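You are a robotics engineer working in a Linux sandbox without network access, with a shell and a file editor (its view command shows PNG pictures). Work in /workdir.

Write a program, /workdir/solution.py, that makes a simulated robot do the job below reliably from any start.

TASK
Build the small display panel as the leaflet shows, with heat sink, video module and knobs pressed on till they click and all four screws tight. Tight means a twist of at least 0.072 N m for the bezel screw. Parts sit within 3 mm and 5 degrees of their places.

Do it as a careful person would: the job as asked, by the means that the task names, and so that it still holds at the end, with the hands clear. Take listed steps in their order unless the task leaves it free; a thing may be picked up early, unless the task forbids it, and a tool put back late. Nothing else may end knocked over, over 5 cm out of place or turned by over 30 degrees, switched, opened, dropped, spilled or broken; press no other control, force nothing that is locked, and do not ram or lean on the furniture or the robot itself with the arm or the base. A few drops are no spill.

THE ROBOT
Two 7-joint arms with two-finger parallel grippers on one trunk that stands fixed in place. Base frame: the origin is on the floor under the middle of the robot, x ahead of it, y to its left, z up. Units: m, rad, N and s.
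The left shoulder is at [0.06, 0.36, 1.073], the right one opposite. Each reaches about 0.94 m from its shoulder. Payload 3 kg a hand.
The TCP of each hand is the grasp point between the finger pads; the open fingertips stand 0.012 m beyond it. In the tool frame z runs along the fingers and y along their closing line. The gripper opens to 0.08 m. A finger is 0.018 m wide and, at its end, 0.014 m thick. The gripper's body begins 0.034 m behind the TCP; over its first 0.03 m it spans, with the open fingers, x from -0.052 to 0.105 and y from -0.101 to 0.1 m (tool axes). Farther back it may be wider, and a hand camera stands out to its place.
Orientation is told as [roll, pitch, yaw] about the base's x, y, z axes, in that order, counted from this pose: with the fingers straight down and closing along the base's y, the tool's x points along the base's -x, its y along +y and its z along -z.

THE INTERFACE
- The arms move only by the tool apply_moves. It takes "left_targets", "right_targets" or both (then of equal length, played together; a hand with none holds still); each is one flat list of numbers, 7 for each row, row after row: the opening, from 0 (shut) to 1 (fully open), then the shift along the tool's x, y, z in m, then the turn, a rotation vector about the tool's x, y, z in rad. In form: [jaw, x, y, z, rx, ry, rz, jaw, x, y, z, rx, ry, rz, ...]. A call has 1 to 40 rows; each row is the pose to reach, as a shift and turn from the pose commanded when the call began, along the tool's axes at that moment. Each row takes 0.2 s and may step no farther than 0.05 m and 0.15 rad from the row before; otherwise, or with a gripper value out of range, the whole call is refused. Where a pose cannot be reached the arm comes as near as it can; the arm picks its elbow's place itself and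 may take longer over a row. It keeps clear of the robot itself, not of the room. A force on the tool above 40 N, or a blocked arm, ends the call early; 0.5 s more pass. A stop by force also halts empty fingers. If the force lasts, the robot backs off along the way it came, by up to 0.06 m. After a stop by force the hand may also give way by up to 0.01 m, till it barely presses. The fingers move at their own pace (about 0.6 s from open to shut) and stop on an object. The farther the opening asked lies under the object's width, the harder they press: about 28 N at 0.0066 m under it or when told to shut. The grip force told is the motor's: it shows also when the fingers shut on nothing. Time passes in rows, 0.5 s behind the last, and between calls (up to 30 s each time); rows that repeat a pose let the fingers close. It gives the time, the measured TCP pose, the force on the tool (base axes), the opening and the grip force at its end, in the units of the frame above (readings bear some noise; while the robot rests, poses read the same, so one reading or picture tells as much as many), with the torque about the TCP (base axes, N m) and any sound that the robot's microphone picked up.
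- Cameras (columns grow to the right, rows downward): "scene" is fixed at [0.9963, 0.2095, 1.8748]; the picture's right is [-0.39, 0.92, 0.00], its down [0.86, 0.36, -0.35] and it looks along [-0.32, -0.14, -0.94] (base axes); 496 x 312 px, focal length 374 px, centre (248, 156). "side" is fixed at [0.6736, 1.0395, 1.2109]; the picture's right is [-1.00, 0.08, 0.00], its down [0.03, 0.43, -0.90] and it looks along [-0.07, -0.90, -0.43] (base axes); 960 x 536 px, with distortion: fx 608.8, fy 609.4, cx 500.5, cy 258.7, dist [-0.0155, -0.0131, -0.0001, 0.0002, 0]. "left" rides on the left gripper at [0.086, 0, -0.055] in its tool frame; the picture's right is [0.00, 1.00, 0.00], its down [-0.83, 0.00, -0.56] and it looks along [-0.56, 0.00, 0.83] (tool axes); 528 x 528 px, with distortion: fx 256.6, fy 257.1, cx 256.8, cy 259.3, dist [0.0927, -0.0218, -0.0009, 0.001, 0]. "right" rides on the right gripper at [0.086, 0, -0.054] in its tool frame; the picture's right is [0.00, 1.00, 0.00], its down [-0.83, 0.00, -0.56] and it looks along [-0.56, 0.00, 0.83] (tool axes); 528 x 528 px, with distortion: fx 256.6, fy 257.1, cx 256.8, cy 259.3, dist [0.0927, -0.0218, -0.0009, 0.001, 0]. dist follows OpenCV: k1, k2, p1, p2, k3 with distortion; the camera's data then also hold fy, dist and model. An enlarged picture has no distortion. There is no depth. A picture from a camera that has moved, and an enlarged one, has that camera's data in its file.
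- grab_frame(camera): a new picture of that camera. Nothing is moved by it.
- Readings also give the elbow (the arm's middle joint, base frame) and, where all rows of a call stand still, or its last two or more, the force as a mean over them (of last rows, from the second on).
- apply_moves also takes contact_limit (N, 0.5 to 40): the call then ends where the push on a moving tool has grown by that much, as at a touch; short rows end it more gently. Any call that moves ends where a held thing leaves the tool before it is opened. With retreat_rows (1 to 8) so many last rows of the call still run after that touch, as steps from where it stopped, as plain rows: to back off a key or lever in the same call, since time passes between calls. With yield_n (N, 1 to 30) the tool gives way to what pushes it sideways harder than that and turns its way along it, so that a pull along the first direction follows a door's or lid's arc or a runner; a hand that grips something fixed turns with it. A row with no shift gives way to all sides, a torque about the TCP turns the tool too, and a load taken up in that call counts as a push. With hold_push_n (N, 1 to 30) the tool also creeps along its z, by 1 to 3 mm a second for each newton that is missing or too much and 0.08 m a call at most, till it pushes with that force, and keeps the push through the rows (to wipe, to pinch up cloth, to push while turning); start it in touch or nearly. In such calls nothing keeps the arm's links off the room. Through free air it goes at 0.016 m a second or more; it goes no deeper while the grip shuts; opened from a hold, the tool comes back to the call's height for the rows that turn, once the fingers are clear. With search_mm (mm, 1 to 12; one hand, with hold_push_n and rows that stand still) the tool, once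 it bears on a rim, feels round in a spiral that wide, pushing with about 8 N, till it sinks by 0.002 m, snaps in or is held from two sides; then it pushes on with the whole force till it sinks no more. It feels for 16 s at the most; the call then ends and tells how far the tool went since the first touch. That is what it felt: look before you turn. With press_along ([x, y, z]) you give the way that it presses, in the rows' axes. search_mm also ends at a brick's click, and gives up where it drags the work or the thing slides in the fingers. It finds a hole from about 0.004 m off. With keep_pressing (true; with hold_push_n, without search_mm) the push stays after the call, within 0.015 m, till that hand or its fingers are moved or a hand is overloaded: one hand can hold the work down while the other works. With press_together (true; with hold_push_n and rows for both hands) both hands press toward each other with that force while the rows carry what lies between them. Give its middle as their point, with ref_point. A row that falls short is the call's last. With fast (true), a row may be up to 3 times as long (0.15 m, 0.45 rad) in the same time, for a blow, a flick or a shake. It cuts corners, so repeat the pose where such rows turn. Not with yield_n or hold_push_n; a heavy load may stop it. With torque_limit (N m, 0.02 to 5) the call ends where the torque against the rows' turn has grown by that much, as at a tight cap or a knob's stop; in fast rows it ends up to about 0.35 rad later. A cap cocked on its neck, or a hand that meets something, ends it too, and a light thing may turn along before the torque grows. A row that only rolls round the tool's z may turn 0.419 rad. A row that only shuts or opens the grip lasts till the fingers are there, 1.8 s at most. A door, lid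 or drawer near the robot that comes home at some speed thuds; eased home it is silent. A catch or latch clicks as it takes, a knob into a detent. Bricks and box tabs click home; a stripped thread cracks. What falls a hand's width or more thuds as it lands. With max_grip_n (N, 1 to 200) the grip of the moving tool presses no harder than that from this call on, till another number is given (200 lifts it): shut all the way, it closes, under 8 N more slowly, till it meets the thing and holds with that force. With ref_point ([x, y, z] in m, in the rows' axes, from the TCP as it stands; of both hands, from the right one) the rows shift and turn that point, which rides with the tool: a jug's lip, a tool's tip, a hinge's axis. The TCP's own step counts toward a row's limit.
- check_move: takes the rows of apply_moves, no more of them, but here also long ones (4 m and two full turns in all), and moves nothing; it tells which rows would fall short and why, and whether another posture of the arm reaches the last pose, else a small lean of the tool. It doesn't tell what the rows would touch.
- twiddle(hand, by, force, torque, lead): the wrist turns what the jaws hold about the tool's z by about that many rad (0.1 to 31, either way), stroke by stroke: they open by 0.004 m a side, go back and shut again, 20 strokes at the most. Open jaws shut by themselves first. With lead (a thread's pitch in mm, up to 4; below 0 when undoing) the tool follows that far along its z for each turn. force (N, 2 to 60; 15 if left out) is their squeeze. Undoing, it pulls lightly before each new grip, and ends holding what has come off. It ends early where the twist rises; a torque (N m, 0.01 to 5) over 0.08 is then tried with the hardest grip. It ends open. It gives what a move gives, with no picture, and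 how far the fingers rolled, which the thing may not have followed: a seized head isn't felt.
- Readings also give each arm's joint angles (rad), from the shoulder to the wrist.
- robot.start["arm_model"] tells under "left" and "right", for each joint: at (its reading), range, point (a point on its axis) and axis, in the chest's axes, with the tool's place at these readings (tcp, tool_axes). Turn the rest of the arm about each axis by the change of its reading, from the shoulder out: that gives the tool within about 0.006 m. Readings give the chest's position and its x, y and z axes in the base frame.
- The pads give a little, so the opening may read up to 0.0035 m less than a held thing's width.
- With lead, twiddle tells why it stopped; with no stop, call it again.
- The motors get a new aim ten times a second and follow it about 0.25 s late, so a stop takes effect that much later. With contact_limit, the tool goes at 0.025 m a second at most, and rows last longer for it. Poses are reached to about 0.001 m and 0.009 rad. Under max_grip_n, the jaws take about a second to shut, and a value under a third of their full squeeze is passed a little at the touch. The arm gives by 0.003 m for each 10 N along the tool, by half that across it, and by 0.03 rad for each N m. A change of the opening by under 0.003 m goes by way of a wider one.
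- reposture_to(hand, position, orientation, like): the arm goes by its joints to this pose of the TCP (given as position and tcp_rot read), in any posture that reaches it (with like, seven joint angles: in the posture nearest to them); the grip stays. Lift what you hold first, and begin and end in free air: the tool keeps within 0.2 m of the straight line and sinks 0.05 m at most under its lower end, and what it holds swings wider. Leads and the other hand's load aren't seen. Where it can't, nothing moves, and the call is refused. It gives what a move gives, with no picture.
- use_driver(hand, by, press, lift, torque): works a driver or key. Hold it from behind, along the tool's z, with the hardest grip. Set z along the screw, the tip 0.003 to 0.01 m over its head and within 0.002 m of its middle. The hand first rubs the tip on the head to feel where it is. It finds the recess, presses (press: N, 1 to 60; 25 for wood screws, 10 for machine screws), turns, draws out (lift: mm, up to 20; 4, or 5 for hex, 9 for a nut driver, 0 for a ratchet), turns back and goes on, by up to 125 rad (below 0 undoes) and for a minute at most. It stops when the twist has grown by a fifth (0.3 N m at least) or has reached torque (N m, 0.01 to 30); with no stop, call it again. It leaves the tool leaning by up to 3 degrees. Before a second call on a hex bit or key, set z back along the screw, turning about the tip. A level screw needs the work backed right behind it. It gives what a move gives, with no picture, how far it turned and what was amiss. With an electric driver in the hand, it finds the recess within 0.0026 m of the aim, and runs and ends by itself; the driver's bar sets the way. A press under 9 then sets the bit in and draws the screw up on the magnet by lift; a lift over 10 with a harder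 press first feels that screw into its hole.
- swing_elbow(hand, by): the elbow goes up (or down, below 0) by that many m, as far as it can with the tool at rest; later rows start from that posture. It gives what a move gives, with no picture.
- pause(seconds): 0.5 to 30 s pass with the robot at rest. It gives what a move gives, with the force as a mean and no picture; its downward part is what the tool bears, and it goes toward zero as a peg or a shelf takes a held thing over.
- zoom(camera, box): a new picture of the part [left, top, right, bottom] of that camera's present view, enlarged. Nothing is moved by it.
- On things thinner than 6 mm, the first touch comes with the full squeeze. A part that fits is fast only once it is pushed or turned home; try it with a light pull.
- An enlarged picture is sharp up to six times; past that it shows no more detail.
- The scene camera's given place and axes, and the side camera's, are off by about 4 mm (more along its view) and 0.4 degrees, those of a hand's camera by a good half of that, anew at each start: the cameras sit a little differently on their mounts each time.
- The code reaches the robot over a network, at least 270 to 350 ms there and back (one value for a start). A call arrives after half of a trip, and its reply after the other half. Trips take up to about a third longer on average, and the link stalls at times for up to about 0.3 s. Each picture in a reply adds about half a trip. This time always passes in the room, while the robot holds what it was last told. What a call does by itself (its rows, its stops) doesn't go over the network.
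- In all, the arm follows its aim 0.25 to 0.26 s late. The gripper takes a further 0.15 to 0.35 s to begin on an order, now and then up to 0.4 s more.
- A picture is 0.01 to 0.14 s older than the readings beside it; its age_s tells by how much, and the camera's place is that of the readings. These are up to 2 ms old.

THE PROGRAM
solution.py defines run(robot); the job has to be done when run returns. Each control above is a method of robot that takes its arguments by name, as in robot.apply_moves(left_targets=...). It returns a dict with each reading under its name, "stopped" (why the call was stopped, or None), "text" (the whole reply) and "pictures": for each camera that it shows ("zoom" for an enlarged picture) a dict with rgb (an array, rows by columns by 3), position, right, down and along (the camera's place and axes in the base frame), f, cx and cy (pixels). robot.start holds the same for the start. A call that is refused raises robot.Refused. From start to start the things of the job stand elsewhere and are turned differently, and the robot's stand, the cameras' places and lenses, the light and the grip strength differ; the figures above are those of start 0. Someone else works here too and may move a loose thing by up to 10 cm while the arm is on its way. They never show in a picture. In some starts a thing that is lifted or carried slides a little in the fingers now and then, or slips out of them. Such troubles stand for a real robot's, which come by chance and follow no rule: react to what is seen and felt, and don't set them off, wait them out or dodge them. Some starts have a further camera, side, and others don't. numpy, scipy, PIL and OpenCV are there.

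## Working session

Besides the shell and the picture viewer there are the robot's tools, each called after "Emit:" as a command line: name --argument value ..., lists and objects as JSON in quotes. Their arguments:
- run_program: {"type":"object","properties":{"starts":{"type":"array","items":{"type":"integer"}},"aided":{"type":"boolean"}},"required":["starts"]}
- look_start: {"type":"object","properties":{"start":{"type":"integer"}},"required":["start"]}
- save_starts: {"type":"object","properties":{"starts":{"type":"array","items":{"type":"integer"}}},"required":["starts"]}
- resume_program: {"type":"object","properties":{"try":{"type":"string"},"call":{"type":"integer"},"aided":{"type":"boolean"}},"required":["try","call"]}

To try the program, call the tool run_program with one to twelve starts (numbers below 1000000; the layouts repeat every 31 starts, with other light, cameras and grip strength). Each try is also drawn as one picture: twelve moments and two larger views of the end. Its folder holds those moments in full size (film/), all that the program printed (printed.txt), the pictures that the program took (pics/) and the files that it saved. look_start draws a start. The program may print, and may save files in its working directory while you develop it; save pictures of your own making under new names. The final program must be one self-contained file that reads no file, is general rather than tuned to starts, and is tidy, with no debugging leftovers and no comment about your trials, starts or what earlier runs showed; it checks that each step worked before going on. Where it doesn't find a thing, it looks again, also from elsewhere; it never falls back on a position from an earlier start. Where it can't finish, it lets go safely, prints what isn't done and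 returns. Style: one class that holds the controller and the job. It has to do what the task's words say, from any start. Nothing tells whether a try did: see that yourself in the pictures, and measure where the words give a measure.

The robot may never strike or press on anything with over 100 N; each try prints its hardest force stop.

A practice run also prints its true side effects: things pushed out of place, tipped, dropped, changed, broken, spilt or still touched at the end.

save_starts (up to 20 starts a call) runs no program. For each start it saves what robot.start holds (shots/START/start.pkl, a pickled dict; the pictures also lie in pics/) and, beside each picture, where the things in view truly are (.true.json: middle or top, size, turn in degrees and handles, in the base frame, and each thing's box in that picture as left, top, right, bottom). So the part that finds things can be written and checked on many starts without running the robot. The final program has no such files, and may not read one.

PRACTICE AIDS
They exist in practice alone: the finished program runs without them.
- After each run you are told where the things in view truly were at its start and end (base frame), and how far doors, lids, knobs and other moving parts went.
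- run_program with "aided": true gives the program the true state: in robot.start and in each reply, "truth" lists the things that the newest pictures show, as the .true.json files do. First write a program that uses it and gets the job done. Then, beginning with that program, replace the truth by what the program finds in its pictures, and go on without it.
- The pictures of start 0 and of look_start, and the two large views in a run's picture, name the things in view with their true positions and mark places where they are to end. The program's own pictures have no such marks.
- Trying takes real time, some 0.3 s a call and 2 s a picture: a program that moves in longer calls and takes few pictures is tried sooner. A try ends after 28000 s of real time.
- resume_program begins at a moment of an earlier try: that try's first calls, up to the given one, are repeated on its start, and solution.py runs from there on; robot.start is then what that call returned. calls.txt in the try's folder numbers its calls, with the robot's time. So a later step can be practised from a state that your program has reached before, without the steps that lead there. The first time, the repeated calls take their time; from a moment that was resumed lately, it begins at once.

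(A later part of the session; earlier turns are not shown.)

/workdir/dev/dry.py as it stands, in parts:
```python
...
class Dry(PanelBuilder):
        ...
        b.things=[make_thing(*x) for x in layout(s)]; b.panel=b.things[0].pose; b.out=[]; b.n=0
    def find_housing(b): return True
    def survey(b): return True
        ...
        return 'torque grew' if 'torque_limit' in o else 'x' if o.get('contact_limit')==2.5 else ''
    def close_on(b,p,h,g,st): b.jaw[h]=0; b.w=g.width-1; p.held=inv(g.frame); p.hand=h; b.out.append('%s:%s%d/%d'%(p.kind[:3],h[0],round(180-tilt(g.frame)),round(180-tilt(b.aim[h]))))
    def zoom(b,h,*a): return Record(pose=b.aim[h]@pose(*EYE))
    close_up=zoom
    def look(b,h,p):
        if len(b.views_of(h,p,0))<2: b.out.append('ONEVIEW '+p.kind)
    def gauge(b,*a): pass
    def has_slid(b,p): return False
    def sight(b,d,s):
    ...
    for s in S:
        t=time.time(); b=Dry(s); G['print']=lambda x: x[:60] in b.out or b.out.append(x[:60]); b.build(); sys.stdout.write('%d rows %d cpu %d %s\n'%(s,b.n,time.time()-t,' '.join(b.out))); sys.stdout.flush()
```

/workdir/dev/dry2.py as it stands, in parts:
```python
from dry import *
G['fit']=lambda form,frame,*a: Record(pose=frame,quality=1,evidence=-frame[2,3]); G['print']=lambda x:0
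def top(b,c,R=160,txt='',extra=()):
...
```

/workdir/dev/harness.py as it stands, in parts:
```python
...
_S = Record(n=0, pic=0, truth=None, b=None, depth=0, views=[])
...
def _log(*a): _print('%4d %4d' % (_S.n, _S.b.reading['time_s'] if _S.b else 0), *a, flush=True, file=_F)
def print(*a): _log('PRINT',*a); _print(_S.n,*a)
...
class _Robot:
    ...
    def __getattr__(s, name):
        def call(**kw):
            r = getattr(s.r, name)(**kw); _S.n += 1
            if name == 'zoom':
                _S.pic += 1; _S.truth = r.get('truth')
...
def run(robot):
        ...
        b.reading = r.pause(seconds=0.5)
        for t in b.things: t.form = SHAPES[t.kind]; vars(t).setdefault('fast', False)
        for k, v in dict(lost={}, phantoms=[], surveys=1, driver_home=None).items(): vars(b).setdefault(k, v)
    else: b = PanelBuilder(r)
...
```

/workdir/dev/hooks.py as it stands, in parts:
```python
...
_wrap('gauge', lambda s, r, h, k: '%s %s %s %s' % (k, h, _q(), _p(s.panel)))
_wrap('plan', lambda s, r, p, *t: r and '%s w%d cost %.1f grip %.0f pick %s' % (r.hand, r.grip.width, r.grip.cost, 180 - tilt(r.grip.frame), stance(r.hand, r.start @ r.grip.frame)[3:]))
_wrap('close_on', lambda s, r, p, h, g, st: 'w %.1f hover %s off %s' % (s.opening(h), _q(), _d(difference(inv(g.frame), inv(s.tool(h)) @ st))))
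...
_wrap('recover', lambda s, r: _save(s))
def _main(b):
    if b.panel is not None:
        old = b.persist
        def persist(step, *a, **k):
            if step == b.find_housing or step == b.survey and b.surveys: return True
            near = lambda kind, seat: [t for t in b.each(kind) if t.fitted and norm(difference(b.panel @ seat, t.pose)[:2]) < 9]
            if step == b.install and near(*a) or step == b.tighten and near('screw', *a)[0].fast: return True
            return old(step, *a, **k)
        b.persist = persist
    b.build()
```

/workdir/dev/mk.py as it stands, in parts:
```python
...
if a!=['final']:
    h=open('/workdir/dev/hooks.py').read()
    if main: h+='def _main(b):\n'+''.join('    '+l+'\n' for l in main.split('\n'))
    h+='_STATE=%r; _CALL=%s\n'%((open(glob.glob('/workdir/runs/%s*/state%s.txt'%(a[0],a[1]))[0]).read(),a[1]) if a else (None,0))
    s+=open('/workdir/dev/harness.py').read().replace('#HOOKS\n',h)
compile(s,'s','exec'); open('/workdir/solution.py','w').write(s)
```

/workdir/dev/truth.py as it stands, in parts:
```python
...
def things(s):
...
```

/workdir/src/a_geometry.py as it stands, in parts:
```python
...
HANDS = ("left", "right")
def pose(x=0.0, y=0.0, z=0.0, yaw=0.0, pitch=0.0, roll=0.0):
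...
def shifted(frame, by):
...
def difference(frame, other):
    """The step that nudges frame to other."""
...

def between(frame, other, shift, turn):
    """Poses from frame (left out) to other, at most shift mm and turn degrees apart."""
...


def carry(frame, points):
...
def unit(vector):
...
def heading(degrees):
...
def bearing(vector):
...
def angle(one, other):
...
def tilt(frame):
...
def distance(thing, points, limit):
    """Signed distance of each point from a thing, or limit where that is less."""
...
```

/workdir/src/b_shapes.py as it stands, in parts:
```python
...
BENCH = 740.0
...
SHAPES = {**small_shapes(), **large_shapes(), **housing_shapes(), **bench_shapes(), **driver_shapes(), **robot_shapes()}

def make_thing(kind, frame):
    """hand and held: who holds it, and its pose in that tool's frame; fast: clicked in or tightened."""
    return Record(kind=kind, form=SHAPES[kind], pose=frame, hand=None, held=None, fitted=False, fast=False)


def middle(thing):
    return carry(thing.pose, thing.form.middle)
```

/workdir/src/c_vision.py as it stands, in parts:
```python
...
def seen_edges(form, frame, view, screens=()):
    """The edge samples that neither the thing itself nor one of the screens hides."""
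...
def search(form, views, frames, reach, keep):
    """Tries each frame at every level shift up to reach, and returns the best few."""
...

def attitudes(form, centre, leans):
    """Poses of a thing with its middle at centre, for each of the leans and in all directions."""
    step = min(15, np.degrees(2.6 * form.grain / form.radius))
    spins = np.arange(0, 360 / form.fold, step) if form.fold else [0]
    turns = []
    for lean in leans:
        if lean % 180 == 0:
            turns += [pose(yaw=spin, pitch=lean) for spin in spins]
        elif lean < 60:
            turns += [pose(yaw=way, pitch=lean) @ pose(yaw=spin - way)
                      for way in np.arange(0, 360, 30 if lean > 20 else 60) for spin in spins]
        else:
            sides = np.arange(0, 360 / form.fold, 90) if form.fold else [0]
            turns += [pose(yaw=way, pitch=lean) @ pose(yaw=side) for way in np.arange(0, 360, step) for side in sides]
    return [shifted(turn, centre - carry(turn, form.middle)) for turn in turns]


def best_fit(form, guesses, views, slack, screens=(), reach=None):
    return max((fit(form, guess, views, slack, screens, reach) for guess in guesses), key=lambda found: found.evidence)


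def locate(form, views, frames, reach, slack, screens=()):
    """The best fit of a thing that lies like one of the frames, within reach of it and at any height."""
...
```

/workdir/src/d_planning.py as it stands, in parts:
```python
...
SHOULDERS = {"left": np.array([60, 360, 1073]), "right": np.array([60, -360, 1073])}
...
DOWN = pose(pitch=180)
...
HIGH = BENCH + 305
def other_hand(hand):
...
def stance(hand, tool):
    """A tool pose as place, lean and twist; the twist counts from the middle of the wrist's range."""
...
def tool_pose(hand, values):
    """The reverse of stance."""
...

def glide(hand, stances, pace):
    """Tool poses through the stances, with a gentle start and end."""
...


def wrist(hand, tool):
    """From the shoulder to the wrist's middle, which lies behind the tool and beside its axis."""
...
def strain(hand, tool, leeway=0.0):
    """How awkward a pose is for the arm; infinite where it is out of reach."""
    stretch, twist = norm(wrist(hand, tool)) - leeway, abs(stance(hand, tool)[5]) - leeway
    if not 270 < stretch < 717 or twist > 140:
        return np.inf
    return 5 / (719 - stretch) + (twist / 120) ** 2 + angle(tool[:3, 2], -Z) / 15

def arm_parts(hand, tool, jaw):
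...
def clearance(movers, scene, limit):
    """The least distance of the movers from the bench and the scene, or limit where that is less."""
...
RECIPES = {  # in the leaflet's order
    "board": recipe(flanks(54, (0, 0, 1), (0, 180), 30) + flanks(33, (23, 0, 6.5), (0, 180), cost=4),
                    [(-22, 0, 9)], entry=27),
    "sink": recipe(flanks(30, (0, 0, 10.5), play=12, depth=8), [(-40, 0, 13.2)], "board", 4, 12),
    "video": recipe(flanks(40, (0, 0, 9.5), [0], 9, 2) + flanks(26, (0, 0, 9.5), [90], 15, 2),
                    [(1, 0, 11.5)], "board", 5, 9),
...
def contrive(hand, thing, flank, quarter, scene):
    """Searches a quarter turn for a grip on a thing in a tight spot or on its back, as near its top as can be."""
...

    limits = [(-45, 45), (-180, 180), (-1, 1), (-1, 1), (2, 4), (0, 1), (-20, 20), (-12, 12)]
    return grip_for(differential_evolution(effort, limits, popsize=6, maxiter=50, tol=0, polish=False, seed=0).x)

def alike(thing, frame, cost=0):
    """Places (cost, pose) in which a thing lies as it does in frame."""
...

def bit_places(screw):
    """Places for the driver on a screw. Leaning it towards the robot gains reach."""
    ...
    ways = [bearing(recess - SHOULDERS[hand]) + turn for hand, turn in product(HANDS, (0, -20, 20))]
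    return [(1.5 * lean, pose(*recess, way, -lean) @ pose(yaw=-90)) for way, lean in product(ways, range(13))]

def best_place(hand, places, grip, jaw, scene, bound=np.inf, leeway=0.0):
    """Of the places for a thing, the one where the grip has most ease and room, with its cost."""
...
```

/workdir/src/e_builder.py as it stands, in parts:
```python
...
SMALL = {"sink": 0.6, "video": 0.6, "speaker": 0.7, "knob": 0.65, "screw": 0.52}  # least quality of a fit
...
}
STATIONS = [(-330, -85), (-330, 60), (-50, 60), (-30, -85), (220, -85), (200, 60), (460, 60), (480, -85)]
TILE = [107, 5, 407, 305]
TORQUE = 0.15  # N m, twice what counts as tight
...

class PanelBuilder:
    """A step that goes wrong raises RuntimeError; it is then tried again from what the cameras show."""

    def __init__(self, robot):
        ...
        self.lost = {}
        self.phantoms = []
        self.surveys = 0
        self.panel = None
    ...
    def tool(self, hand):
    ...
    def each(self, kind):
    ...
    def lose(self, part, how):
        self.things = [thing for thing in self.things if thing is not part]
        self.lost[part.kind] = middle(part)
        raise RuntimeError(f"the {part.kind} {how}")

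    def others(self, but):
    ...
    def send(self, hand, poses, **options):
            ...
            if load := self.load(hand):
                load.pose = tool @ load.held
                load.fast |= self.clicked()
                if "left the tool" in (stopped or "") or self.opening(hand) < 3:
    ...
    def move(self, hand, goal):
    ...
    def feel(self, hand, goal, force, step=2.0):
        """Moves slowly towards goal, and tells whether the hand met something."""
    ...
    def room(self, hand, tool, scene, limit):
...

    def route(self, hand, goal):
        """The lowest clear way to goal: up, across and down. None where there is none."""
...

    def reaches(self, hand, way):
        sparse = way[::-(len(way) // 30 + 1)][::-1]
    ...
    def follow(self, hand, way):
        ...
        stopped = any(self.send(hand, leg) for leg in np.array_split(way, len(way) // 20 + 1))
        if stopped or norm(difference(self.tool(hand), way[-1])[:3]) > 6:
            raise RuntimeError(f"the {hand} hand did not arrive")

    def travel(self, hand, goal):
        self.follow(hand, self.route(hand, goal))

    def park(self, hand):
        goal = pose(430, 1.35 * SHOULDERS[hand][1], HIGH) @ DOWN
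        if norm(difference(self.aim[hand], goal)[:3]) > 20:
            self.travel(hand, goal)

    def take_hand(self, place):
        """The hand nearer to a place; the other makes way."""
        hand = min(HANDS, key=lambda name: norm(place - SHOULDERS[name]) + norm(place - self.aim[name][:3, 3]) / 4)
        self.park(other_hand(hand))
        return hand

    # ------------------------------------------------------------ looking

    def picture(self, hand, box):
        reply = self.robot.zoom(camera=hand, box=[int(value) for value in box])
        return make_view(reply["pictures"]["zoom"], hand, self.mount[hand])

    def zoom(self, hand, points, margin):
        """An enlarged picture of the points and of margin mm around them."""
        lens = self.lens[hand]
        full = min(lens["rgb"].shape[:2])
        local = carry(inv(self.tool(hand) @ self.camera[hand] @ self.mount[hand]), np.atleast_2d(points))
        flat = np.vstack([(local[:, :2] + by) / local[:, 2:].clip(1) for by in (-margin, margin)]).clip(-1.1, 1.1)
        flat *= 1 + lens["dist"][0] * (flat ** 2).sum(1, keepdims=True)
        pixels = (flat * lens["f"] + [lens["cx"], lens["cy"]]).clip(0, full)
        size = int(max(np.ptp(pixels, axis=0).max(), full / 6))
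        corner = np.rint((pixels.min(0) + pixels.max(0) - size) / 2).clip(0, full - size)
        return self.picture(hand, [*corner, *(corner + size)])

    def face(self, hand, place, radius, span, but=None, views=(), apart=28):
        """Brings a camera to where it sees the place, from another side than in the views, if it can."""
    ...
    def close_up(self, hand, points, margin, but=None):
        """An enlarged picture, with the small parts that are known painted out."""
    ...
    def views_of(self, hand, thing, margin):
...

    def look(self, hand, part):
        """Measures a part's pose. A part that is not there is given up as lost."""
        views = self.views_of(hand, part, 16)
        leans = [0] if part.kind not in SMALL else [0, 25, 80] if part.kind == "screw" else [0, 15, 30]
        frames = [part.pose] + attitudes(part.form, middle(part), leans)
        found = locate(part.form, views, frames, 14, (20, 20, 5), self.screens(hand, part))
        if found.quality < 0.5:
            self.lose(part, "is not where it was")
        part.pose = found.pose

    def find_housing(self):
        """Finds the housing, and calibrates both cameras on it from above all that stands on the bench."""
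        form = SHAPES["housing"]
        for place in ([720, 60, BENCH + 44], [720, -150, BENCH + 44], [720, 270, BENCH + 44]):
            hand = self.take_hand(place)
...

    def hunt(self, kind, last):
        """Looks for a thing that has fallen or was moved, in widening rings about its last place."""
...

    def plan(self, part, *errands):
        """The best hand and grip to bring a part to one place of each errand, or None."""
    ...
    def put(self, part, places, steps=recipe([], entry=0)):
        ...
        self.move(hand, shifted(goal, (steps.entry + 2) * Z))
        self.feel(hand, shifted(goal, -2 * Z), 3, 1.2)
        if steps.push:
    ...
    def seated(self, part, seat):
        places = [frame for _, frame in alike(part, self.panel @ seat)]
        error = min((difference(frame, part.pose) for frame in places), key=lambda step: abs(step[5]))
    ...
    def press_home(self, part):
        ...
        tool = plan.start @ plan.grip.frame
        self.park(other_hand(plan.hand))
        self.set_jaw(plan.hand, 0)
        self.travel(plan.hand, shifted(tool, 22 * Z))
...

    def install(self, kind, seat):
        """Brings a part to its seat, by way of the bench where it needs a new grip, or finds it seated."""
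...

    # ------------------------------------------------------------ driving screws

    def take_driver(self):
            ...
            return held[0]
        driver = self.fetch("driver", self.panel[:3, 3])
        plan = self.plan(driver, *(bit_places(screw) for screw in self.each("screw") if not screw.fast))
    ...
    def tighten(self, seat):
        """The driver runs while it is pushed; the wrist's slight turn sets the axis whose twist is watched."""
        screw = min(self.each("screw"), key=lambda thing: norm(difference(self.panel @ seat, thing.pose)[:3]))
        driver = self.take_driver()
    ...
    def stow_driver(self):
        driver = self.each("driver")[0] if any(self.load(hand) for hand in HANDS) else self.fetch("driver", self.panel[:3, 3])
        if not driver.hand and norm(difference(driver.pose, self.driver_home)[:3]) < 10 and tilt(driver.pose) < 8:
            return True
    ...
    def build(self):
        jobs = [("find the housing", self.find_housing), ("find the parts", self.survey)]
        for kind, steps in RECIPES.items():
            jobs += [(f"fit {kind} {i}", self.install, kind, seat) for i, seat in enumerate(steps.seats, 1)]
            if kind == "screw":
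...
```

```bash
cd /workdir; cp -r src /tmp/src_bak1; python3 - <<'E'
def sub(s,a,b,new):
    i=s.index(a); j=s.index(b,i); return s[:i]+new+s[j:]
p='src/b_shapes.py'; s=open(p).read()
s=sub(s,'def make_thing','def middle','''def make_thing(kind, frame):
    """hand and held: who holds it, and its pose in that tool's frame; trail: where it was carried;
    fitted: found in its seat; fast: clicked in or tightened."""
    return Record(kind=kind, form=SHAPES[kind], pose=frame, hand=None, held=None, trail=[], fitted=False, fast=False)


''')
open(p,'w').write(s)

p='src/c_vision.py'; s=open(p).read()
s=sub(s,'def attitudes','def best_fit','''def attitudes(form, centre, leans):
    """Poses of a thing with its middle at centre, for each of the leans and in all directions."""
    step = min(15, np.degrees(2.6 * form.grain / form.radius))
    spins = np.arange(0, 360 / form.fold, step) if form.fold else [0]
    turns = []
    for lean in leans:
        slope = min(lean, 180 - lean)
        if slope < 80:
            ways = np.arange(0, 360, 360 if slope == 0 else 60 if slope < 20 else 30 if slope < 40 else 20)
            turns += [pose(yaw=way, pitch=lean) @ pose(yaw=spin - way) for way, spin in product(ways, spins)]
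        else:
            sides = np.arange(0, 360 / form.fold, 90) if form.fold else [0]
            turns += [pose(yaw=way, pitch=lean) @ pose(yaw=side) for way in np.arange(0, 360, step) for side in sides]
    return [shifted(turn, centre - carry(turn, form.middle)) for turn in turns]


''')
open(p,'w').write(s)

p='src/d_planning.py'; s=open(p).read()
s=s.replace('''    limits = [(-45, 45), (-180, 180), (-1, 1), (-1, 1), (2, 4), (0, 1), (-20, 20), (-12, 12)]
''','''    roll, skew = (20, 12) if thing.form.radius < 30 else (1, 1)
    limits = [(-45, 45), (-180, 180), (-1, 1), (-1, 1), (2, 4), (0, 1), (-roll, roll), (-skew, skew)]
''')
s=s.replace('''def bit_places(''','''def rests(thing, spot):
    """Ways (cost, pose) to set a thing down on the bench: upright, or else with its top towards the robot."""
    form, places = thing.form, []
    leans = {0: 0} if form.radius > 30 else {0: 0, 8: 2, 16: 5, 90: 20, 98: 22, 106: 25, 180: 50}
    for lean, cost in ({0: 0, 83: 20, 95: 23} if thing.kind == "screw" else leans).items():
        sides = range(0, 360, 90 if form.fold else 15) if lean % 180 else [0]
        for way, side in product(range(0, 360, 30 if lean else 15), sides):
            turn = pose(yaw=way, pitch=lean) @ pose(yaw=side)
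            foot = np.r_[carry(turn, form.middle)[:2], carry(turn, form.skin)[:, 2].min()]
            away = abs(way - 180) * (45 < lean < 135)
            if away < 100:
                places.append((cost + away / 30, shifted(turn, spot - foot)))
    return places


def bit_places(''')
s=s.replace('''    if not 270 < stretch < 717 or twist > 140:
        return np.inf
    return 5 / (719 - stretch) + (twist / 120) ** 2 + angle(tool[:3, 2], -Z) / 15''','''    lean = angle(tool[:3, 2], -Z)
    if not 270 < stretch < 717 or twist > 140 or lean > 88:
        return np.inf
    return 5 / (719 - stretch) + (twist / 120) ** 2 + lean / 15''')
s=sub(s,'def glide','def wrist','''def glide(stances, pace):
    """A stance for each row on the way through the stances, with a gentle start and end."""
    steps = np.abs(np.diff(stances, axis=0))
    turns = norm(steps[:, 3:5], axis=1) + steps[:, 5] + norm(steps[:, :2], axis=1) / 7
    rows = np.r_[0, np.cumsum(np.maximum(norm(steps[:, :3], axis=1) / 46, turns / 8.2))] / pace
    count = int(rows[-1] + 2.9)
    speeds = np.minimum(np.arange(count), np.arange(count)[::-1]).clip(0, 2) + 1
    marks = np.cumsum(speeds) * rows[-1] / speeds.sum()
    return np.column_stack([np.interp(marks, rows, column) for column in np.transpose(stances)])


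''')
open(p,'w').write(s)

p='src/e_builder.py'; s=open(p).read()
s=s.replace("        self.phantoms = []\n","")
s=s.replace('''TILE = [107''','''RELAXED = [-0.35, 0.1, 0.0, 2.1, 0.0, 0.95, -0.35]  # joint angles of a parked arm
TILE = [107''')
s=s.replace("self.lost[part.kind] = middle(part)\n","self.lost[part.kind] = np.array(part.trail[-8:] + [middle(part)])\n")
s=s.replace('''                load.pose = tool @ load.held
''','''                done = np.argmin([norm(frame[:3, 3] - tool[:3, 3]) for frame in part]) + 1
                load.trail += [carry(frame @ load.held, load.form.middle) for frame in part[:done]]
                load.pose = tool @ load.held
''')
s=sub(s,'    def route(','    def reaches(','''    def climb(self, hand, course, scene):
        """How high a hand must be at each stance of a course, if it never goes down again."""
        level, levels = course[0, 2], []
        for values in course:
            while level < CEILING and self.room(hand, tool_pose(hand, np.r_[values[:2], level, values[3:]]), scene, 14) < 14:
                level += 8
            levels.append(level)
        return np.array(levels[1:] + [level])

    def route(self, hand, goal):
        """A clear way to goal, or None. A load is kept low, so that it cannot fall far."""
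        scene, load = self.scene(hand), self.load(hand)
        start, end = stance(hand, self.aim[hand]), stance(hand, goal)
        for pull in (0, 70, 160):
            half = (start + end) / 2
            half[:3] += pull * heading(bearing(SHOULDERS[hand] - half[:3]))
            course = np.vstack([start, glide([start, half, end], 0.5)])
            there, back = self.climb(hand, course, scene), self.climb(hand, course[::-1], scene)[::-1]
            top = max(there[-1], back[0])
            for levels in [np.minimum(there, back)] * bool(load) + [top, top + 50]:
                course[:, 2] = levels
                way = [tool_pose(hand, values) for values in glide([start, *course, end], 0.55 if load else 1)] + [goal]
                if (top < CEILING and all(norm(wrist(hand, tool)) < 719 for tool in way)
                        and all(self.room(hand, tool, scene, 1) > 0 for tool in way) and self.reaches(hand, way)):
                    return way
        return None

''')
s=s.replace('''RELAXED = [''','''CEILING = BENCH + 450
RELAXED = [''')
s=sub(s,'    def travel(','    # ------------------------------------------------------------ looking','''    def travel(self, hand, goal):
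        way = self.route(hand, goal)
        if way is None and self.wound_up(hand):
            self.park(hand)
            way = self.route(hand, goal)
        self.follow(hand, way)

    def wound_up(self, hand):
        """Whether the shoulder joints have turned against each other, which takes away from their range."""
        return abs(self.reading[f"{hand}_joint angles"][2]) > 1

    def park(self, hand):
        goal = pose(600, 1.55 * SHOULDERS[hand][1], HIGH) @ DOWN
        if norm(difference(self.aim[hand], goal)[:3]) > 20:
            self.follow(hand, self.route(hand, goal))
        if self.wound_up(hand):
            position, orientation = (list(self.reading[f"{hand}_{name}"]) for name in ("position", "tcp_rot"))
            self.reading = self.robot.reposture_to(hand=hand, position=position, orientation=orientation, like=RELAXED)
            self.aim[hand] = self.tool(hand)

    def make_ready(self, hand):
        self.park(other_hand(hand))
        if self.wound_up(hand):
            self.park(hand)

    def take_hand(self, place):
        """The hand nearer to a place; the other makes way."""
        hand = min(HANDS, key=lambda name: norm(place - SHOULDERS[name]) + norm(place - self.aim[name][:3, 3]) / 4)
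        self.make_ready(hand)
        return hand

''')
s=sub(s,'    def look(','    def find_housing(','''    def look(self, hand, part):
        """Measures a part's pose. A part that is not there is given up as lost."""
        views, screens, fits = self.views_of(hand, part, 16), self.screens(hand, part), []
        for leans in LEANS[part.kind]:
            frames = [part.pose] + attitudes(part.form, middle(part), leans)
            fits.append(locate(part.form, views, frames, 14, (20, 20, 5), screens))
            if fits[-1].quality > 0.75:
                break
        found = max(fits, key=lambda each: each.evidence)
        if found.quality < 0.5:
            self.lose(part, "is not where it was")
        part.pose, part.trail = found.pose, []

''')
s=s.replace('''STATIONS = [''','''LEANS = {  # how each may lie, from the likely to the unlikely
    **dict.fromkeys(SMALL, [(0, 15, 30), (90, 180), (45, 60, 75, 105, 120, 135, 150, 165)]),
    **dict.fromkeys(("board", "display", "bezel"), [(0,), (10, 22), (35,)]),
    "screw": [(0, 25, 83), (100, 180), (45, 65, 120, 150)], "driver": [(0,), (85, 95), (15, 70, 110)],
}
STATIONS = [''')
s=sub(s,'    def hunt(','    def gauge(','''    def hunt(self, kind, trail):
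        """Looks for a thing that has fallen or was moved, ever farther from where it has been."""
        form, windows = SHAPES[kind], []
        grid = [np.r_[np.median(trail, 0)[:2] + by, BENCH + 10] for by in product(range(-280, 281, 70), repeat=2)]
        offs = [norm((trail - place)[:, :2], axis=1) for place in grid]
        for off, place in sorted(zip(offs, grid), key=lambda pair: pair[0].min() + pair[0].mean()):
            if off.min() > 150:
                continue
            near_panel = distance(self.each("housing")[0], place[None], 50)[0] < 50
            hand = self.take_hand(place)
            if self.face(hand, place + 60 * near_panel * Z + 8 * Z, 0, 190 + form.radius):
                centres = [place + rise * Z for rise in (0, 18, 36, 54)[:4 if near_panel else 1]]
                windows.append((self.close_up(hand, centres, 45 + form.radius), centres, self.screens(hand, None)))
                if self.recognise(kind, windows[-1:], LEANS[kind][0] + LEANS[kind][1], 0.75):
                    return
        self.recognise(kind, windows, sum(LEANS[kind], ()), 0.5)

    def recognise(self, kind, windows, leans, quality):
        form = SHAPES[kind]
        fits = [locate(form, [view], attitudes(form, centre, leans), 42, (20, 6, 5), screens)
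                for view, centres, screens in windows for centre in centres]
        fits = [found for found in fits if found.quality > quality and found.evidence > 1.5]
        if fits:
            self.things.append(make_thing(kind, max(fits, key=lambda found: found.evidence).pose))
        return bool(fits)

    def fetch(self, kind, rank=lambda thing: 0):
        """The loose thing of a kind that ranks first, newly measured."""
        if kind in self.lost:
            self.hunt(kind, self.lost.pop(kind))
        if all(thing.fitted for thing in self.each(kind)):
            self.survey()
        loose = [thing for thing in self.each(kind) if not thing.fitted]
        if not loose:
            raise RuntimeError(f"no loose {kind} is to be seen")
        part = min(loose, key=rank)
        hand = self.take_hand(middle(part))
        self.look(hand, part)
        if distance(self.each("housing")[0], middle(part)[None], 20)[0] < 20:
            covered_up = any(bezel.fitted or bezel is part for bezel in self.each("bezel"))
            self.gauge(hand, "bezel" if covered_up else "housing")
        return part

''')
s=sub(s,'    def plan(','    def close_on(','''    def plan(self, part, *errands, grips=None):
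        """The best hand and grip to bring a part to one place of each errand, or None."""
        scene, best, bound = self.others(part), None, np.inf
        for grip, hand in product(grips or RECIPES[part.kind].grips, HANDS):
            base = grip.cost + norm(middle(part) - SHOULDERS[hand]) / 200
            cost, start = best_place(hand, alike(part, part.pose, base), grip.frame, grip.gape, self.things, bound)
            for places in errands:
                if cost < bound:
                    cost += best_place(hand, places, grip.frame, grip.width + 3, scene, bound - cost)[0]
            if cost < bound:
                bound, best = cost, Record(hand=hand, grip=grip, start=start, cost=cost)
        return best

    def odd_grips(self, part):
        """The usual grips, and others that suit just the way in which the part lies now."""
        near = [thing for thing in self.things if distance(thing, middle(part)[None], 250)[0] < 250]
        steps, quarters = RECIPES[part.kind], range(0, 360, 360 // (part.form.fold or 4))
        return steps.grips + [contrive(hand, part, flank, quarter, near)
                              for hand, flank, quarter in product(HANDS, steps.faces, quarters)]

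    def spare_places(self, part):
        """Ways to set a part down for a new grip, at the freest spots in front of the housing."""
        scene, level = self.others(part), BENCH - self.panel[2, 3]
        spots = carry(self.panel, [[x, -160, level] for x in range(-300, 301, 25)])
        rooms = np.min([distance(thing, spots + 5 * Z, 60 + part.form.radius) for thing in scene], 0)
        merits = rooms - norm(spots - middle(part), axis=1) / 30
        return [(cost + (merits.max() - merits[i]) / 10, frame)
                for i in np.argsort(-merits)[:3] for cost, frame in rests(part, spots[i])
                if part.kind in SMALL or clearance([make_thing(part.kind, shifted(frame, 3 * Z))], scene, 3) > 2]

    def pick(self, part, plan):
        if plan is None:
            raise RuntimeError(f"no hand can grip the {part.kind}")
        hand, grip, form = plan.hand, plan.grip, part.form
        closing = (plan.start @ grip.frame)[:3, 1]
        up = unit(Z - closing[2] * closing)
        self.make_ready(hand)
        self.jaw[hand] = grip.gape
        self.travel(hand, shifted(plan.start @ grip.frame, 45 * up))
        screens = self.screens(hand, part)
        view = self.zoom(hand, carry(part.pose, form.edges[:, :3]), 6)
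        guesses = [part.pose] + search(form, [view], [part.pose], 3, 1)
        found = best_fit(form, guesses, [view], (2, 0.1, 0.3), screens)
        if found.quality < 0.4 and len(seen_edges(form, part.pose, view, screens)) > 40:
            raise RuntimeError(f"the {part.kind} has moved")
        start = shifted(plan.start, (carry(found.pose, form.middle) - middle(part)) * [1, 1, 0])
        if self.feel(hand, start @ grip.frame, 4, 4) and difference(start @ grip.frame, self.tool(hand))[2] > 2:
            raise RuntimeError(f"the fingers met something at the {part.kind}")
        self.close_on(part, hand, grip, start)
        self.move(hand, shifted(self.aim[hand], (84 if part.kind == "driver" else 18) * up))

''')
s=s.replace("self.feel(hand, shifted(goal, -2 * Z), 3, 1.2)","self.feel(hand, shifted(goal, -(2 if steps.push else 4) * Z), 3, 1.2)")
s=s.replace("        self.park(other_hand(plan.hand))\n","        self.make_ready(plan.hand)\n")
s=sub(s,'    def install(','    # ------------------------------------------------------------ driving','''    def set_aside(self, part, grips=None):
        """Moves a part to a free spot, turning it upright or towards that."""
        places = self.spare_places(part)
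        plan = self.plan(part, places, grips=grips)
        if not grips and (plan is None or plan.cost > AWKWARD):
            plan = self.plan(part, places, grips=self.odd_grips(part))
        self.pick(part, plan)
        self.put(part, places)

    def free_cramped(self):
        """Moves out those screws and knobs that no hand could get at once the bezel is on."""
        bezel = make_thing("bezel", self.panel @ RECIPES["bezel"].seats[0] @ pose(z=1))
        self.things.append(bezel)
        cramped = [part for part in self.each("screw") + self.each("knob")
                   if not self.plan(part) and not self.plan(part, grips=self.odd_grips(part))]
        self.things = self.others(bezel)
        for part in cramped:
            self.set_aside(self.fetch(part.kind, lambda thing: thing is not part))
        return not cramped

    def install(self, kind):
        """Brings a part to a free seat, by way of the bench where it needs a new grip, or finds it seated."""
        steps = RECIPES[kind]
        seats = [self.panel @ seat for seat in steps.seats]
        seats = [seat for seat in seats if all(offset(twin.pose, seat) > 9 for twin in self.each(kind) if twin.fitted)]
        part = self.fetch(kind, lambda thing: min(offset(thing.pose, seat) for seat in seats) * (9 + tilt(thing.pose)))
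        if any(self.seated(part, seat) or part.fast and offset(part.pose, seat) < 5 for seat in seats):
            if steps.push:
                self.press_home(part)
            part.fitted = part.fast or not steps.push
            return part.fitted
        places = [place for seat, drop in product(seats, (0, 2, 4) if kind == "screw" else [0])
                  for place in alike(part, shifted(seat, drop * Z), 2 * drop + 4 * (seat[0, 3] < self.panel[0, 3] - 20))]
        plan, grips = self.plan(part, places), None
        if not steps.push and (plan is None or plan.cost > AWKWARD):
            grips = self.odd_grips(part)
            plan = self.plan(part, places, grips=grips)
        if plan:
            self.pick(part, plan)
            self.put(part, places, steps)
        else:
            self.set_aside(part, grips)
        return False

''')
s=s.replace("places = [frame for _, frame in alike(part, self.panel @ seat)]","places = [frame for _, frame in alike(part, seat)]")
s=s.replace('self.fetch("driver", self.panel[:3, 3])','self.fetch("driver")')
s=s.replace('''("find the parts", self.survey)]''','''("find the parts", self.survey),
                ("free the cramped parts", self.free_cramped)]''')
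s=s.replace('''[(f"fit {kind} {i}", self.install, kind, seat) for i, seat in enumerate(steps.seats, 1)]''','''[(f"fit {kind} {i + 1}", self.install, kind) for i in range(len(steps.seats))]''')
s=s.replace('''CEILING = BENCH''','''AWKWARD = 16  # the cost of a plan from which on other grips are sought
CEILING = BENCH''')
s=s.replace("norm(difference(self.tool(hand), way[-1])[:3])","offset(self.tool(hand), way[-1])").replace("norm(difference(self.aim[hand], goal)[:3])","offset(self.aim[hand], goal)").replace("norm(difference(self.panel @ seat, thing.pose)[:3])","offset(self.panel @ seat, thing.pose)").replace("norm(difference(driver.pose, self.driver_home)[:3])","offset(driver.pose, self.driver_home)")
open(p,'w').write(s)
p='src/a_geometry.py'; s=open(p).read()
s=s.replace('''def between(''','''def offset(frame, other):
    return norm(other[:3, 3] - frame[:3, 3])


def between(''')
open(p,'w').write(s)
p='dev/hooks.py'; s=open(p).read()
s=sub(s,'def _main(b):','    b.build()','''def _main(b):
    if b.panel is not None:
        old = b.persist; done = {k: sum(t.fitted for t in b.each(k)) for k in RECIPES}
        def persist(step, *a, **k):
            if step == b.find_housing or step == b.survey and b.surveys or step == b.free_cramped and done['board']: return True
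            if step == b.install and done[a[0]]: done[a[0]] -= 1; return True
            if step == b.tighten and [t for t in b.each('screw') if t.fast and offset(b.panel @ a[0], t.pose) < 12]: return True
            return old(step, *a, **k)
        b.persist = persist
''')
s=s.replace("'%s w%d cost %.1f grip %.0f pick %s' % (r.hand, r.grip.width, r.grip.cost,","'%s %s w%d cost %.1f grip %.0f pick %s' % (p.kind, r.hand, r.grip.width, r.cost,")
open(p,'w').write(s)
p='dev/harness.py'; s=open(p).read()
s=s.replace("vars(t).setdefault('fast', False)","vars(t).setdefault('fast', False); vars(t).setdefault('trail', [])").replace("phantoms=[], ","")
s=s.replace("            if name == 'zoom':","            if name == 'reposture_to': _log('   .reposture', kw['hand'], np.array(_S.b.reading[kw['hand'] + '_joint angles']))\n            if name == 'zoom':")
open(p,'w').write(s)
p='dev/dry.py'; s=open(p).read()
s=s.replace("    def gauge(b,*a): pass","    def gauge(b,*a): pass\n    def wound_up(b,h): return False")
open(p,'w').write(s)
E
cd dev; (python3 dry.py 0 1 2 3 4 5 6 7 8 9 > /tmp/d1.txt 2>&1 &  python3 dry.py 10 11 12 13 14 15 16 17 18 19 > /tmp/d2.txt 2>&1; wait); cat /tmp/d1.txt /tmp/d2.txt | sed 's/\[l\([0-9]*\) [^]]*\]/l\1/g'
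```

```text
Traceback (most recent call last):
  File "/workdir/dev/dry.py", line 52, in <module>
    t=time.time(); b=Dry(s); G['print']=lambda x: x[:60] in b.out or b.out.append(x[:60]); b.build(); sys.stdout.write('%d rows %d cpu %d %s\n'%(s,b.n,time.time()-t,' '.join(b.out))); sys.stdout.flush()
                                                                                           ~~~~~~~^^
  File "all", line 1478, in build
  File "all", line 1455, in persist
  File "all", line 1366, in install
  File "all", line 1235, in pick
  File "all", line 374, in search
  File "all", line 353, in edge_maps
  File "all", line 323, in plan_view
  File "all", line 306, in project
AttributeError: 'types.SimpleNamespace' object has no attribute 'focal'
Traceback (most recent call last):
  File "/workdir/dev/dry.py", line 52, in <module>
    t=time.time(); b=Dry(s); G['print']=lambda x: x[:60] in b.out or b.out.append(x[:60]); b.build(); sys.stdout.write('%d rows %d cpu %d %s\n'%(s,b.n,time.time()-t,' '.join(b.out))); sys.stdout.flush()
                                                                                           ~~~~~~~^^
  File "all", line 1478, in build
  File "all", line 1455, in persist
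  File "all", line 1366, in install
  File "all", line 1235, in pick
  File "all", line 374, in search
  File "all", line 353, in edge_maps
  File "all", line 323, in plan_view
  File "all", line 306, in project
AttributeError: 'types.SimpleNamespace' object has no attribute 'focal'
```

```bash
cd /workdir/dev; sed -i "s/^    G\['fit'\]=/    G['search']=lambda *a: []; G['fit']=/" dry.py; sed -i "s/^G\['fit'\]=/G['search']=lambda *a: []; G['fit']=/" dry2.py; cat > all.sh <<'E'
cd /workdir/dev; (python3 dry.py 0 1 2 3 4 5 6 7 8 9 > /tmp/d1.txt 2>&1 &  python3 dry.py 10 11 12 13 14 15 16 17 18 19 > /tmp/d2.txt 2>&1; wait); cat /tmp/d1.txt /tmp/d2.txt | sed 's/\[l\([0-9]*\) [^]]*\]/l\1/g; s/ [a-z]*:[lr]0\/0//g' | cut -c1-260
E
bash all.sh
```

```text
Still running in the background as job /tmp/bash_jobs.1000/47efda12d261 (pid 5130).
```

```bash
cat /tmp/d1.txt /tmp/d2.txt | sed 's/\[l\([0-9]*\) [^]]*\]/l\1/g; s/ [a-z]*:[lr]0\/0//g' | cut -c1-260; uptime
```

```text
0 rows 2537 cpu 15 sin:r15/8 scr:r5/5 scr:r20/20 dri:r40/40 l0 l0 l0 l0 kno:r30/30 The panel is built.
1 rows 633 cpu 6 vid:r15/12 Setback: the right hand has no clear way Not done: fit display 1, fit bezel 1, fit screw 1, fit screw
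2 rows 2437 cpu 15 dri:r40/40 l0 l0 l0 l0 The panel is built.
3 rows 2392 cpu 16 scr:r10/10 dri:r40/40 l0 l0 l0 l0 kno:r15/15 Setback: the right hand has no clear way Not done: fit knob 2, clear the hands
4 rows 1600 cpu 180 sin:r21/21 Setback: the right camera finds no view of the driver Not done: tighten screw 1, tighten screw 2, tighten screw 3,
5 rows 2530 cpu 44 vid:l20/12 spe:r0/34 scr:r15/15 scr:r83/0 dri:r40/40 l0 l0 l0 l0 kno:r15/15 Setback: the right hand has no clear way Not done: fit knob 2, clear the hands
6 rows 1682 cpu 39 Setback: the left hand has no clear way sin:r20/20 scr:r5/5 scr:r20/20 Setback: the right hand has no clear way Not done: tighten screw 1, tighten screw 2, tighten screw 3,
7 rows 2758 cpu 42 vid:r0/1 spe:l5/5 scr:r20/20 scr:r35/35 dri:r50/50 l0 l0 l0 l5 kno:r21/21 kno:r5/5 Setback: the right hand has no clear way Not done: clear the hands
8 rows 2494 cpu 14 dri:r40/40 l0 l0 l0 l0 kno:r5/5 Setback: the right hand has no clear way Not done: fit knob 2, clear the hands
9 rows 2608 cpu 49 scr:r5/5 dri:r40/40 l0 l0 l0 l0 The panel is built.
10 rows 1667 cpu 14 vid:r25/11 spe:l15/15 scr:r25/25 Setback: no hand can grip the driver Not done: tighten screw 1, tighten screw 2, tighten screw 3,
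11 rows 688 cpu 46 sin:l0/32 vid:l0/3 Setback: the right hand has no clear way Not done: fit display 1, fit bezel 1, fit screw 1, fit screw
12 rows 523 cpu 4 vid:l5/33 Setback: the left hand has no clear way Not done: fit speaker 1, fit display 1, fit bezel 1, fit scr
13 rows 2571 cpu 13 vid:r0/1 dri:r40/40 l0 l0 l0 l0 kno:l25/25 The panel is built.
14 rows 1515 cpu 309 vid:r0/1 Setback: the right camera finds no view of the driver Not done: tighten screw 1, tighten screw 2, tighten screw 3,
15 rows 263 cpu 3 sin:r5/5 Setback: the right hand has no clear way Not done: fit sink 1, fit video 1, fit speaker 1, fit displa
16 rows 1506 cpu 263 Setback: the right camera finds no view of the driver Not done: tighten screw 1, tighten screw 2, tighten screw 3,
17 rows 1534 cpu 18 vid:r0/1 scr:r10/10 scr:r5/5 Setback: the right hand has no clear way Not done: fit screw 4, tighten screw 1, tighten screw 2, tig
18 rows 2424 cpu 16 sin:r15/15 dri:r40/40 l0 l0 l0 l0 The panel is built.
 17:46:47 up  4:24,  0 users,  load average: 1.01, 1.22, 0.96
```

```bash
cd /workdir; kill -- -$(cat /tmp/bash_jobs.1000/47efda12d261/pid); python3 - <<'E'
p='src/e_builder.py'; s=open(p).read()
s=s.replace('''            top = max(there[-1], back[0])
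            for levels in [np.minimum(there, back)] * bool(load) + [top, top + 50]:
''','''            low, top = np.minimum(there, back), max(there[-1], back[0])
            straight = np.maximum(low, np.linspace(there[0], back[-1], len(low)))
            for levels in (low, straight, top + 50) if load else (straight, low, top + 50):
''').replace("if (top < CEILING and all(","if (low.max() < CEILING and all(")
open(p,'w').write(s)
E
cd dev; cat > t1.py <<'E'
from dry import *
b=Dry(10); d=b.each('driver')[0]
for g in RECIPES['driver'].grips:
    r=[]
    for c,f in alike(d,d.pose):
        T=f@g.frame
        if strain('right',T)<99: r.append((c,round(clearance(arm_parts('right',T,62),b.others(d),5),1),round(clearance(arm_parts('right',T,62),[d],5),1),stance('right',T)[3:].round()))
    print(round(180-tilt(g.frame)),r)
print(b.plan(d))
E
python3 t1.py; timeout 500 bash all.sh
```

```text
40 [(0.0, np.float64(5.0), np.float64(5.0), array([  1., -40., -63.])), (2.5, np.float64(5.0), np.float64(5.0), array([  8., -39., -53.])), (5.0, np.float64(5.0), np.float64(5.0), array([ 14., -37., -43.]))]
45 [(0.0, np.float64(5.0), np.float64(5.0), array([  1., -45., -63.])), (2.5, np.float64(5.0), np.float64(5.0), array([ -7., -44., -73.])), (2.5, np.float64(5.0), np.float64(5.0), array([  9., -44., -53.])), (5.0, np.float64(5.0), np.float64(5.0), array([ 16., -42., -43.]))]
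50 [(0.0, np.float64(5.0), np.float64(5.0), array([  1., -50., -63.])), (2.5, np.float64(5.0), np.float64(5.0), array([ -8., -49., -73.])), (2.5, np.float64(5.0), np.float64(5.0), array([ 10., -49., -53.])), (5.0, np.float64(5.0), np.float64(5.0), array([-16., -47., -83.])), (5.0, np.float64(5.0), np.float64(5.0), array([ 18., -47., -43.]))]
55 [(0.0, np.float64(5.0), np.float64(5.0), array([  1., -55., -63.])), (2.5, np.float64(5.0), np.float64(5.0), array([ -9., -54., -73.])), (2.5, np.float64(5.0), np.float64(5.0), array([ 11., -54., -53.])), (5.0, np.float64(5.0), np.float64(5.0), array([-18., -52., -83.])), (5.0, np.float64(5.0), np.float64(5.0), array([ 20., -51., -43.]))]
60 [(0.0, np.float64(5.0), np.float64(5.0), array([  1., -60., -63.])), (2.5, np.float64(5.0), np.float64(5.0), array([ -9., -59., -73.])), (2.5, np.float64(5.0), np.float64(5.0), array([ 12., -59., -53.])), (5.0, np.float64(5.0), np.float64(5.0), array([-19., -57., -83.])), (5.0, np.float64(5.0), np.float64(5.0), array([ 22., -56., -43.]))]
65 [(0.0, np.float64(5.0), np.float64(5.0), array([  1., -65., -63.])), (2.5, np.float64(5.0), np.float64(5.0), array([-10., -64., -73.])), (2.5, np.float64(5.0), np.float64(5.0), array([ 13., -64., -53.])), (5.0, np.float64(5.0), np.float64(5.0), array([-21., -61., -83.])), (5.0, np.float64(5.0), np.float64(5.0), array([ 23., -61., -43.]))]
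70 [(0.0, np.float64(5.0), np.float64(5.0), array([  1., -70., -63.])), (2.5, np.float64(5.0), np.float64(5.0), array([-11., -69., -73.])), (2.5, np.float64(5.0), np.float64(5.0), array([ 13., -69., -53.])), (5.0, np.float64(5.0), np.float64(5.0), array([-23., -66., -83.])), (5.0, np.float64(5.0), np.float64(5.0), array([ 25., -65., -43.]))]
namespace(hand='right', grip=namespace(cost=0, width=42, gape=62, frame=array([[ -0.  ,  -1.  ,   0.  ,   0.  ],
       [ -0.77,   0.  ,   0.64,  -4.44],
       [ -0.64,  -0.  ,  -0.77, 204.44],
       [  0.  ,   0.  ,   0.  ,   1.  ]])), start=array([[  0.02,   1.  ,  -0.  , 919.35],
       [ -1.  ,   0.02,  -0.  , -60.12],
       [ -0.  ,   0.  ,   1.  , 745.04],
       [  0.  ,   0.  ,   0.  ,   1.  ]]), cost=np.float64(8.213794030449886))
0 rows 2402 cpu 16 sin:r15/8 scr:r5/5 scr:r20/20 dri:r40/40 l0 l0 l0 l0 kno:r30/30 The panel is built.
1 rows 2428 cpu 18 vid:r15/12 scr:l5/5 scr:r5/5 scr:r20/20 dri:r40/40 l0 l0 l0 l0 The panel is built.
2 rows 2324 cpu 14 dri:r40/40 l0 l0 l0 l0 The panel is built.
3 rows 2369 cpu 15 scr:r10/10 dri:r40/40 l0 l0 l0 l0 kno:r15/15 The panel is built.
4 rows 2491 cpu 28 sin:r21/21 dri:r45/45 l0 l0 l0 l0 kno:r10/10 The panel is built.
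5 rows 2494 cpu 55 vid:l20/12 spe:r0/34 scr:r15/15 scr:r83/0 dri:r40/40 l0 l0 l0 l0 kno:r15/15 The panel is built.
6 rows 2522 cpu 42 sin:r20/20 scr:r5/5 scr:r20/20 dri:r50/50 l0 l0 l0 l0 kno:l35/35 The panel is built.
7 rows 2626 cpu 56 vid:r0/1 spe:l5/5 scr:r20/20 scr:r35/35 dri:r50/50 l0 l0 l0 l5 kno:r21/21 kno:r5/5 The panel is built.
8 rows 2458 cpu 16 dri:r40/40 l0 l0 l0 l0 kno:r5/5 The panel is built.
9 rows 2473 cpu 63 scr:r5/5 dri:r40/40 l0 l0 l0 l0 The panel is built.
10 rows 1586 cpu 14 vid:r25/11 spe:l15/15 scr:r25/25 Setback: no hand can grip the driver Not done: tighten screw 1, tighten screw 2, tighten screw 3,
11 rows 2589 cpu 82 sin:l0/32 vid:l0/3 scr:r25/25 scr:l79/1 dri:r40/40 l0 l0 l0 l0 kno:r30/30 The panel is built.
12 rows 1584 cpu 12 vid:l5/33 spe:r10/10 dis:l5/5 scr:l5/5 scr:r10/10 scr:r20/20 Setback: no hand can grip the driver Not done: tighten screw 1, tighten screw 2, tighten screw 3,
13 rows 2430 cpu 16 vid:r0/1 dri:r40/40 l0 l0 l0 l0 kno:l25/25 The panel is built.
14 rows 2443 cpu 14 vid:r0/1 dri:r40/40 l0 l0 l0 l0 The panel is built.
15 rows 2470 cpu 18 sin:r5/5 scr:l15/15 dri:r40/40 l0 l0 l0 l0 The panel is built.
16 rows 2204 cpu 189 dri:r40/40 l0 l0 l0 l0 Setback: no hand can grip the knob Not done: fit knob 1, fit knob 2
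17 rows 2577 cpu 21 vid:r0/1 scr:r10/10 scr:r5/5 dri:r40/40 l0 l0 l0 l0 kno:r15/15 The panel is built.
18 rows 2308 cpu 15 sin:r15/15 dri:r40/40 l0 l0 l0 l0 The panel is built.
19 rows 2405 cpu 112 vid:l0/1 scr:r20/20 dri:r40/40 l0 l0 l0 l0 kno:l0/33 The panel is built.
```

```bash
cd /workdir; python3 - <<'E'
def sub(s,a,b,new):
    i=s.index(a); j=s.index(b,i); return s[:i]+new+s[j:]
p='src/e_builder.py'; s=open(p).read()
s=sub(s,'    def set_aside(','    def install(','''    def set_aside(self, part):
        """Moves a part to a free spot, turning it upright or towards that."""
        places = self.spare_places(part)
        self.pick(part, self.plan_hard(part, places))
        self.put(part, places)

    def free_cramped(self):
        """Moves out those screws and knobs that no hand could get at once the bezel is on."""
        present, parts = self.things, self.each("screw") + self.each("knob")
        self.things = present + [make_thing(kind, self.panel @ seat)
                                 for kind in ("bezel", "screw") for seat in RECIPES[kind].seats]
        cramped = [part for part in parts if not handy(self.plan_hard(part))]
        self.things = present
        for part in cramped:
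            self.set_aside(self.fetch(part.kind, lambda thing: thing is not part))
        return True

''')
s=sub(s,'    def odd_grips(','    def spare_places(','''    def plan_hard(self, part, *errands):
        """The same, but where the usual grips won't do, with others that suit just the way in which the part lies."""
        if handy(plan := self.plan(part, *errands)):
            return plan
        near = [thing for thing in self.things if distance(thing, middle(part)[None], 250)[0] < 250]
        steps, quarters = RECIPES[part.kind], range(0, 360, 360 // (part.form.fold or 4))
        grips = [contrive(hand, part, flank, turn, near) for hand, flank, turn in product(HANDS, steps.faces, quarters)]
        return self.plan(part, *errands, grips=grips + steps.grips)

''')
s=sub(s,'        plan, grips = self.plan(part, places), None','        return False','''        if plan := (self.plan if steps.push else self.plan_hard)(part, places):
            self.pick(part, plan)
            self.put(part, places, steps)
        else:
            self.set_aside(part)
''')
s=s.replace("AWKWARD = 16  # the cost of a plan from which on other grips are sought\n","")
s=s.replace('''

class PanelBuilder:''','''

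def handy(plan):
    return plan is not None and plan.cost < 18


class PanelBuilder:''')
open(p,'w').write(s)
p='src/d_planning.py'; s=open(p).read()
s=s.replace("product(ways, range(13))","product(ways, range(16))")
open(p,'w').write(s)
E
cd dev; python3 dry.py 10 16 | sed 's/ [a-z]*:[lr]0\/0//g'
```

```text
10 rows 2521 cpu 19 vid:r25/11 spe:l15/15 scr:r25/25 dri:r45/45 [l0 99,48,275 140,62,206] [l0 99,48,275 140,62,273] [l0 99,48,275 59,48,275] [l13 99,48,275 140,62,273] kno:r15/15 The panel is built.
16 rows 2204 cpu 200 dri:r40/40 [l0 99,48,275 140,62,273] [l0 99,48,275 140,62,273] [l0 99,48,275 59,35,276] [l0 99,48,275 140,62,206] Setback: no hand can grip the knob Not done: fit knob 1, fit knob 2
```

```bash
cd /workdir/dev; cat > t1.py <<'E'
from dry import *
b=Dry(16); p=min(b.each('knob'),key=lambda t:norm(middle(t)[:2]-(867,68)))
b.things+= [make_thing(kind, b.panel @ seat) for kind in ("bezel", "screw") for seat in RECIPES[kind].seats]
r=b.plan_hard(p); print(r.cost,r.grip.cost,stance(r.hand,r.start@r.grip.frame))
b.things+= [make_thing(kind, b.panel @ seat) for kind in ("display",) for seat in RECIPES[kind].seats]
r=b.plan_hard(p); print(r and (r.cost,r.grip.cost,stance(r.hand,r.start@r.grip.frame)))
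E
python3 t1.py
```

```text
16.87161902534648 7.780838236314974 [853.25  64.8  760.2    2.38 -19.71  77.98]
None
```

```bash
cd /workdir; python3 - <<'E'
p='src/e_builder.py'; s=open(p).read()
s=s.replace('''

def handy(plan):
    return plan is not None and plan.cost < 18
''','')
s=s.replace("start=start, cost=cost)","start=start, effort=cost - 4 * len(errands))")
s=s.replace("if handy(plan := self.plan(part, *errands)):","if (plan := self.plan(part, *errands)) and plan.effort < AWKWARD:")
s=s.replace("if not handy(self.plan_hard(part))]","if not (plan := self.plan_hard(part)) or plan.effort > AWKWARD]")
s=s.replace('''for kind in ("bezel", "screw") for seat''','''for kind in ("display", "bezel", "screw") for seat''')
s=s.replace('''CEILING = BENCH''','''AWKWARD = 14  # the effort of a plan from which on a better one is sought
CEILING = BENCH''')
open(p,'w').write(s)
p='dev/hooks.py'; s=open(p).read()
s=s.replace("r.grip.width, r.cost,","r.grip.width, r.effort,")
open(p,'w').write(s)
E
python3 dev/mk.py; nohup bash -c 'for i in $(seq 40); do sleep 60; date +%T; free -m | sed -n 2p; ps aux --sort=-rss | head -3 | cut -c1-150; done' > /tmp/mon.txt 2>&1 &
```

```text
(no output)
```

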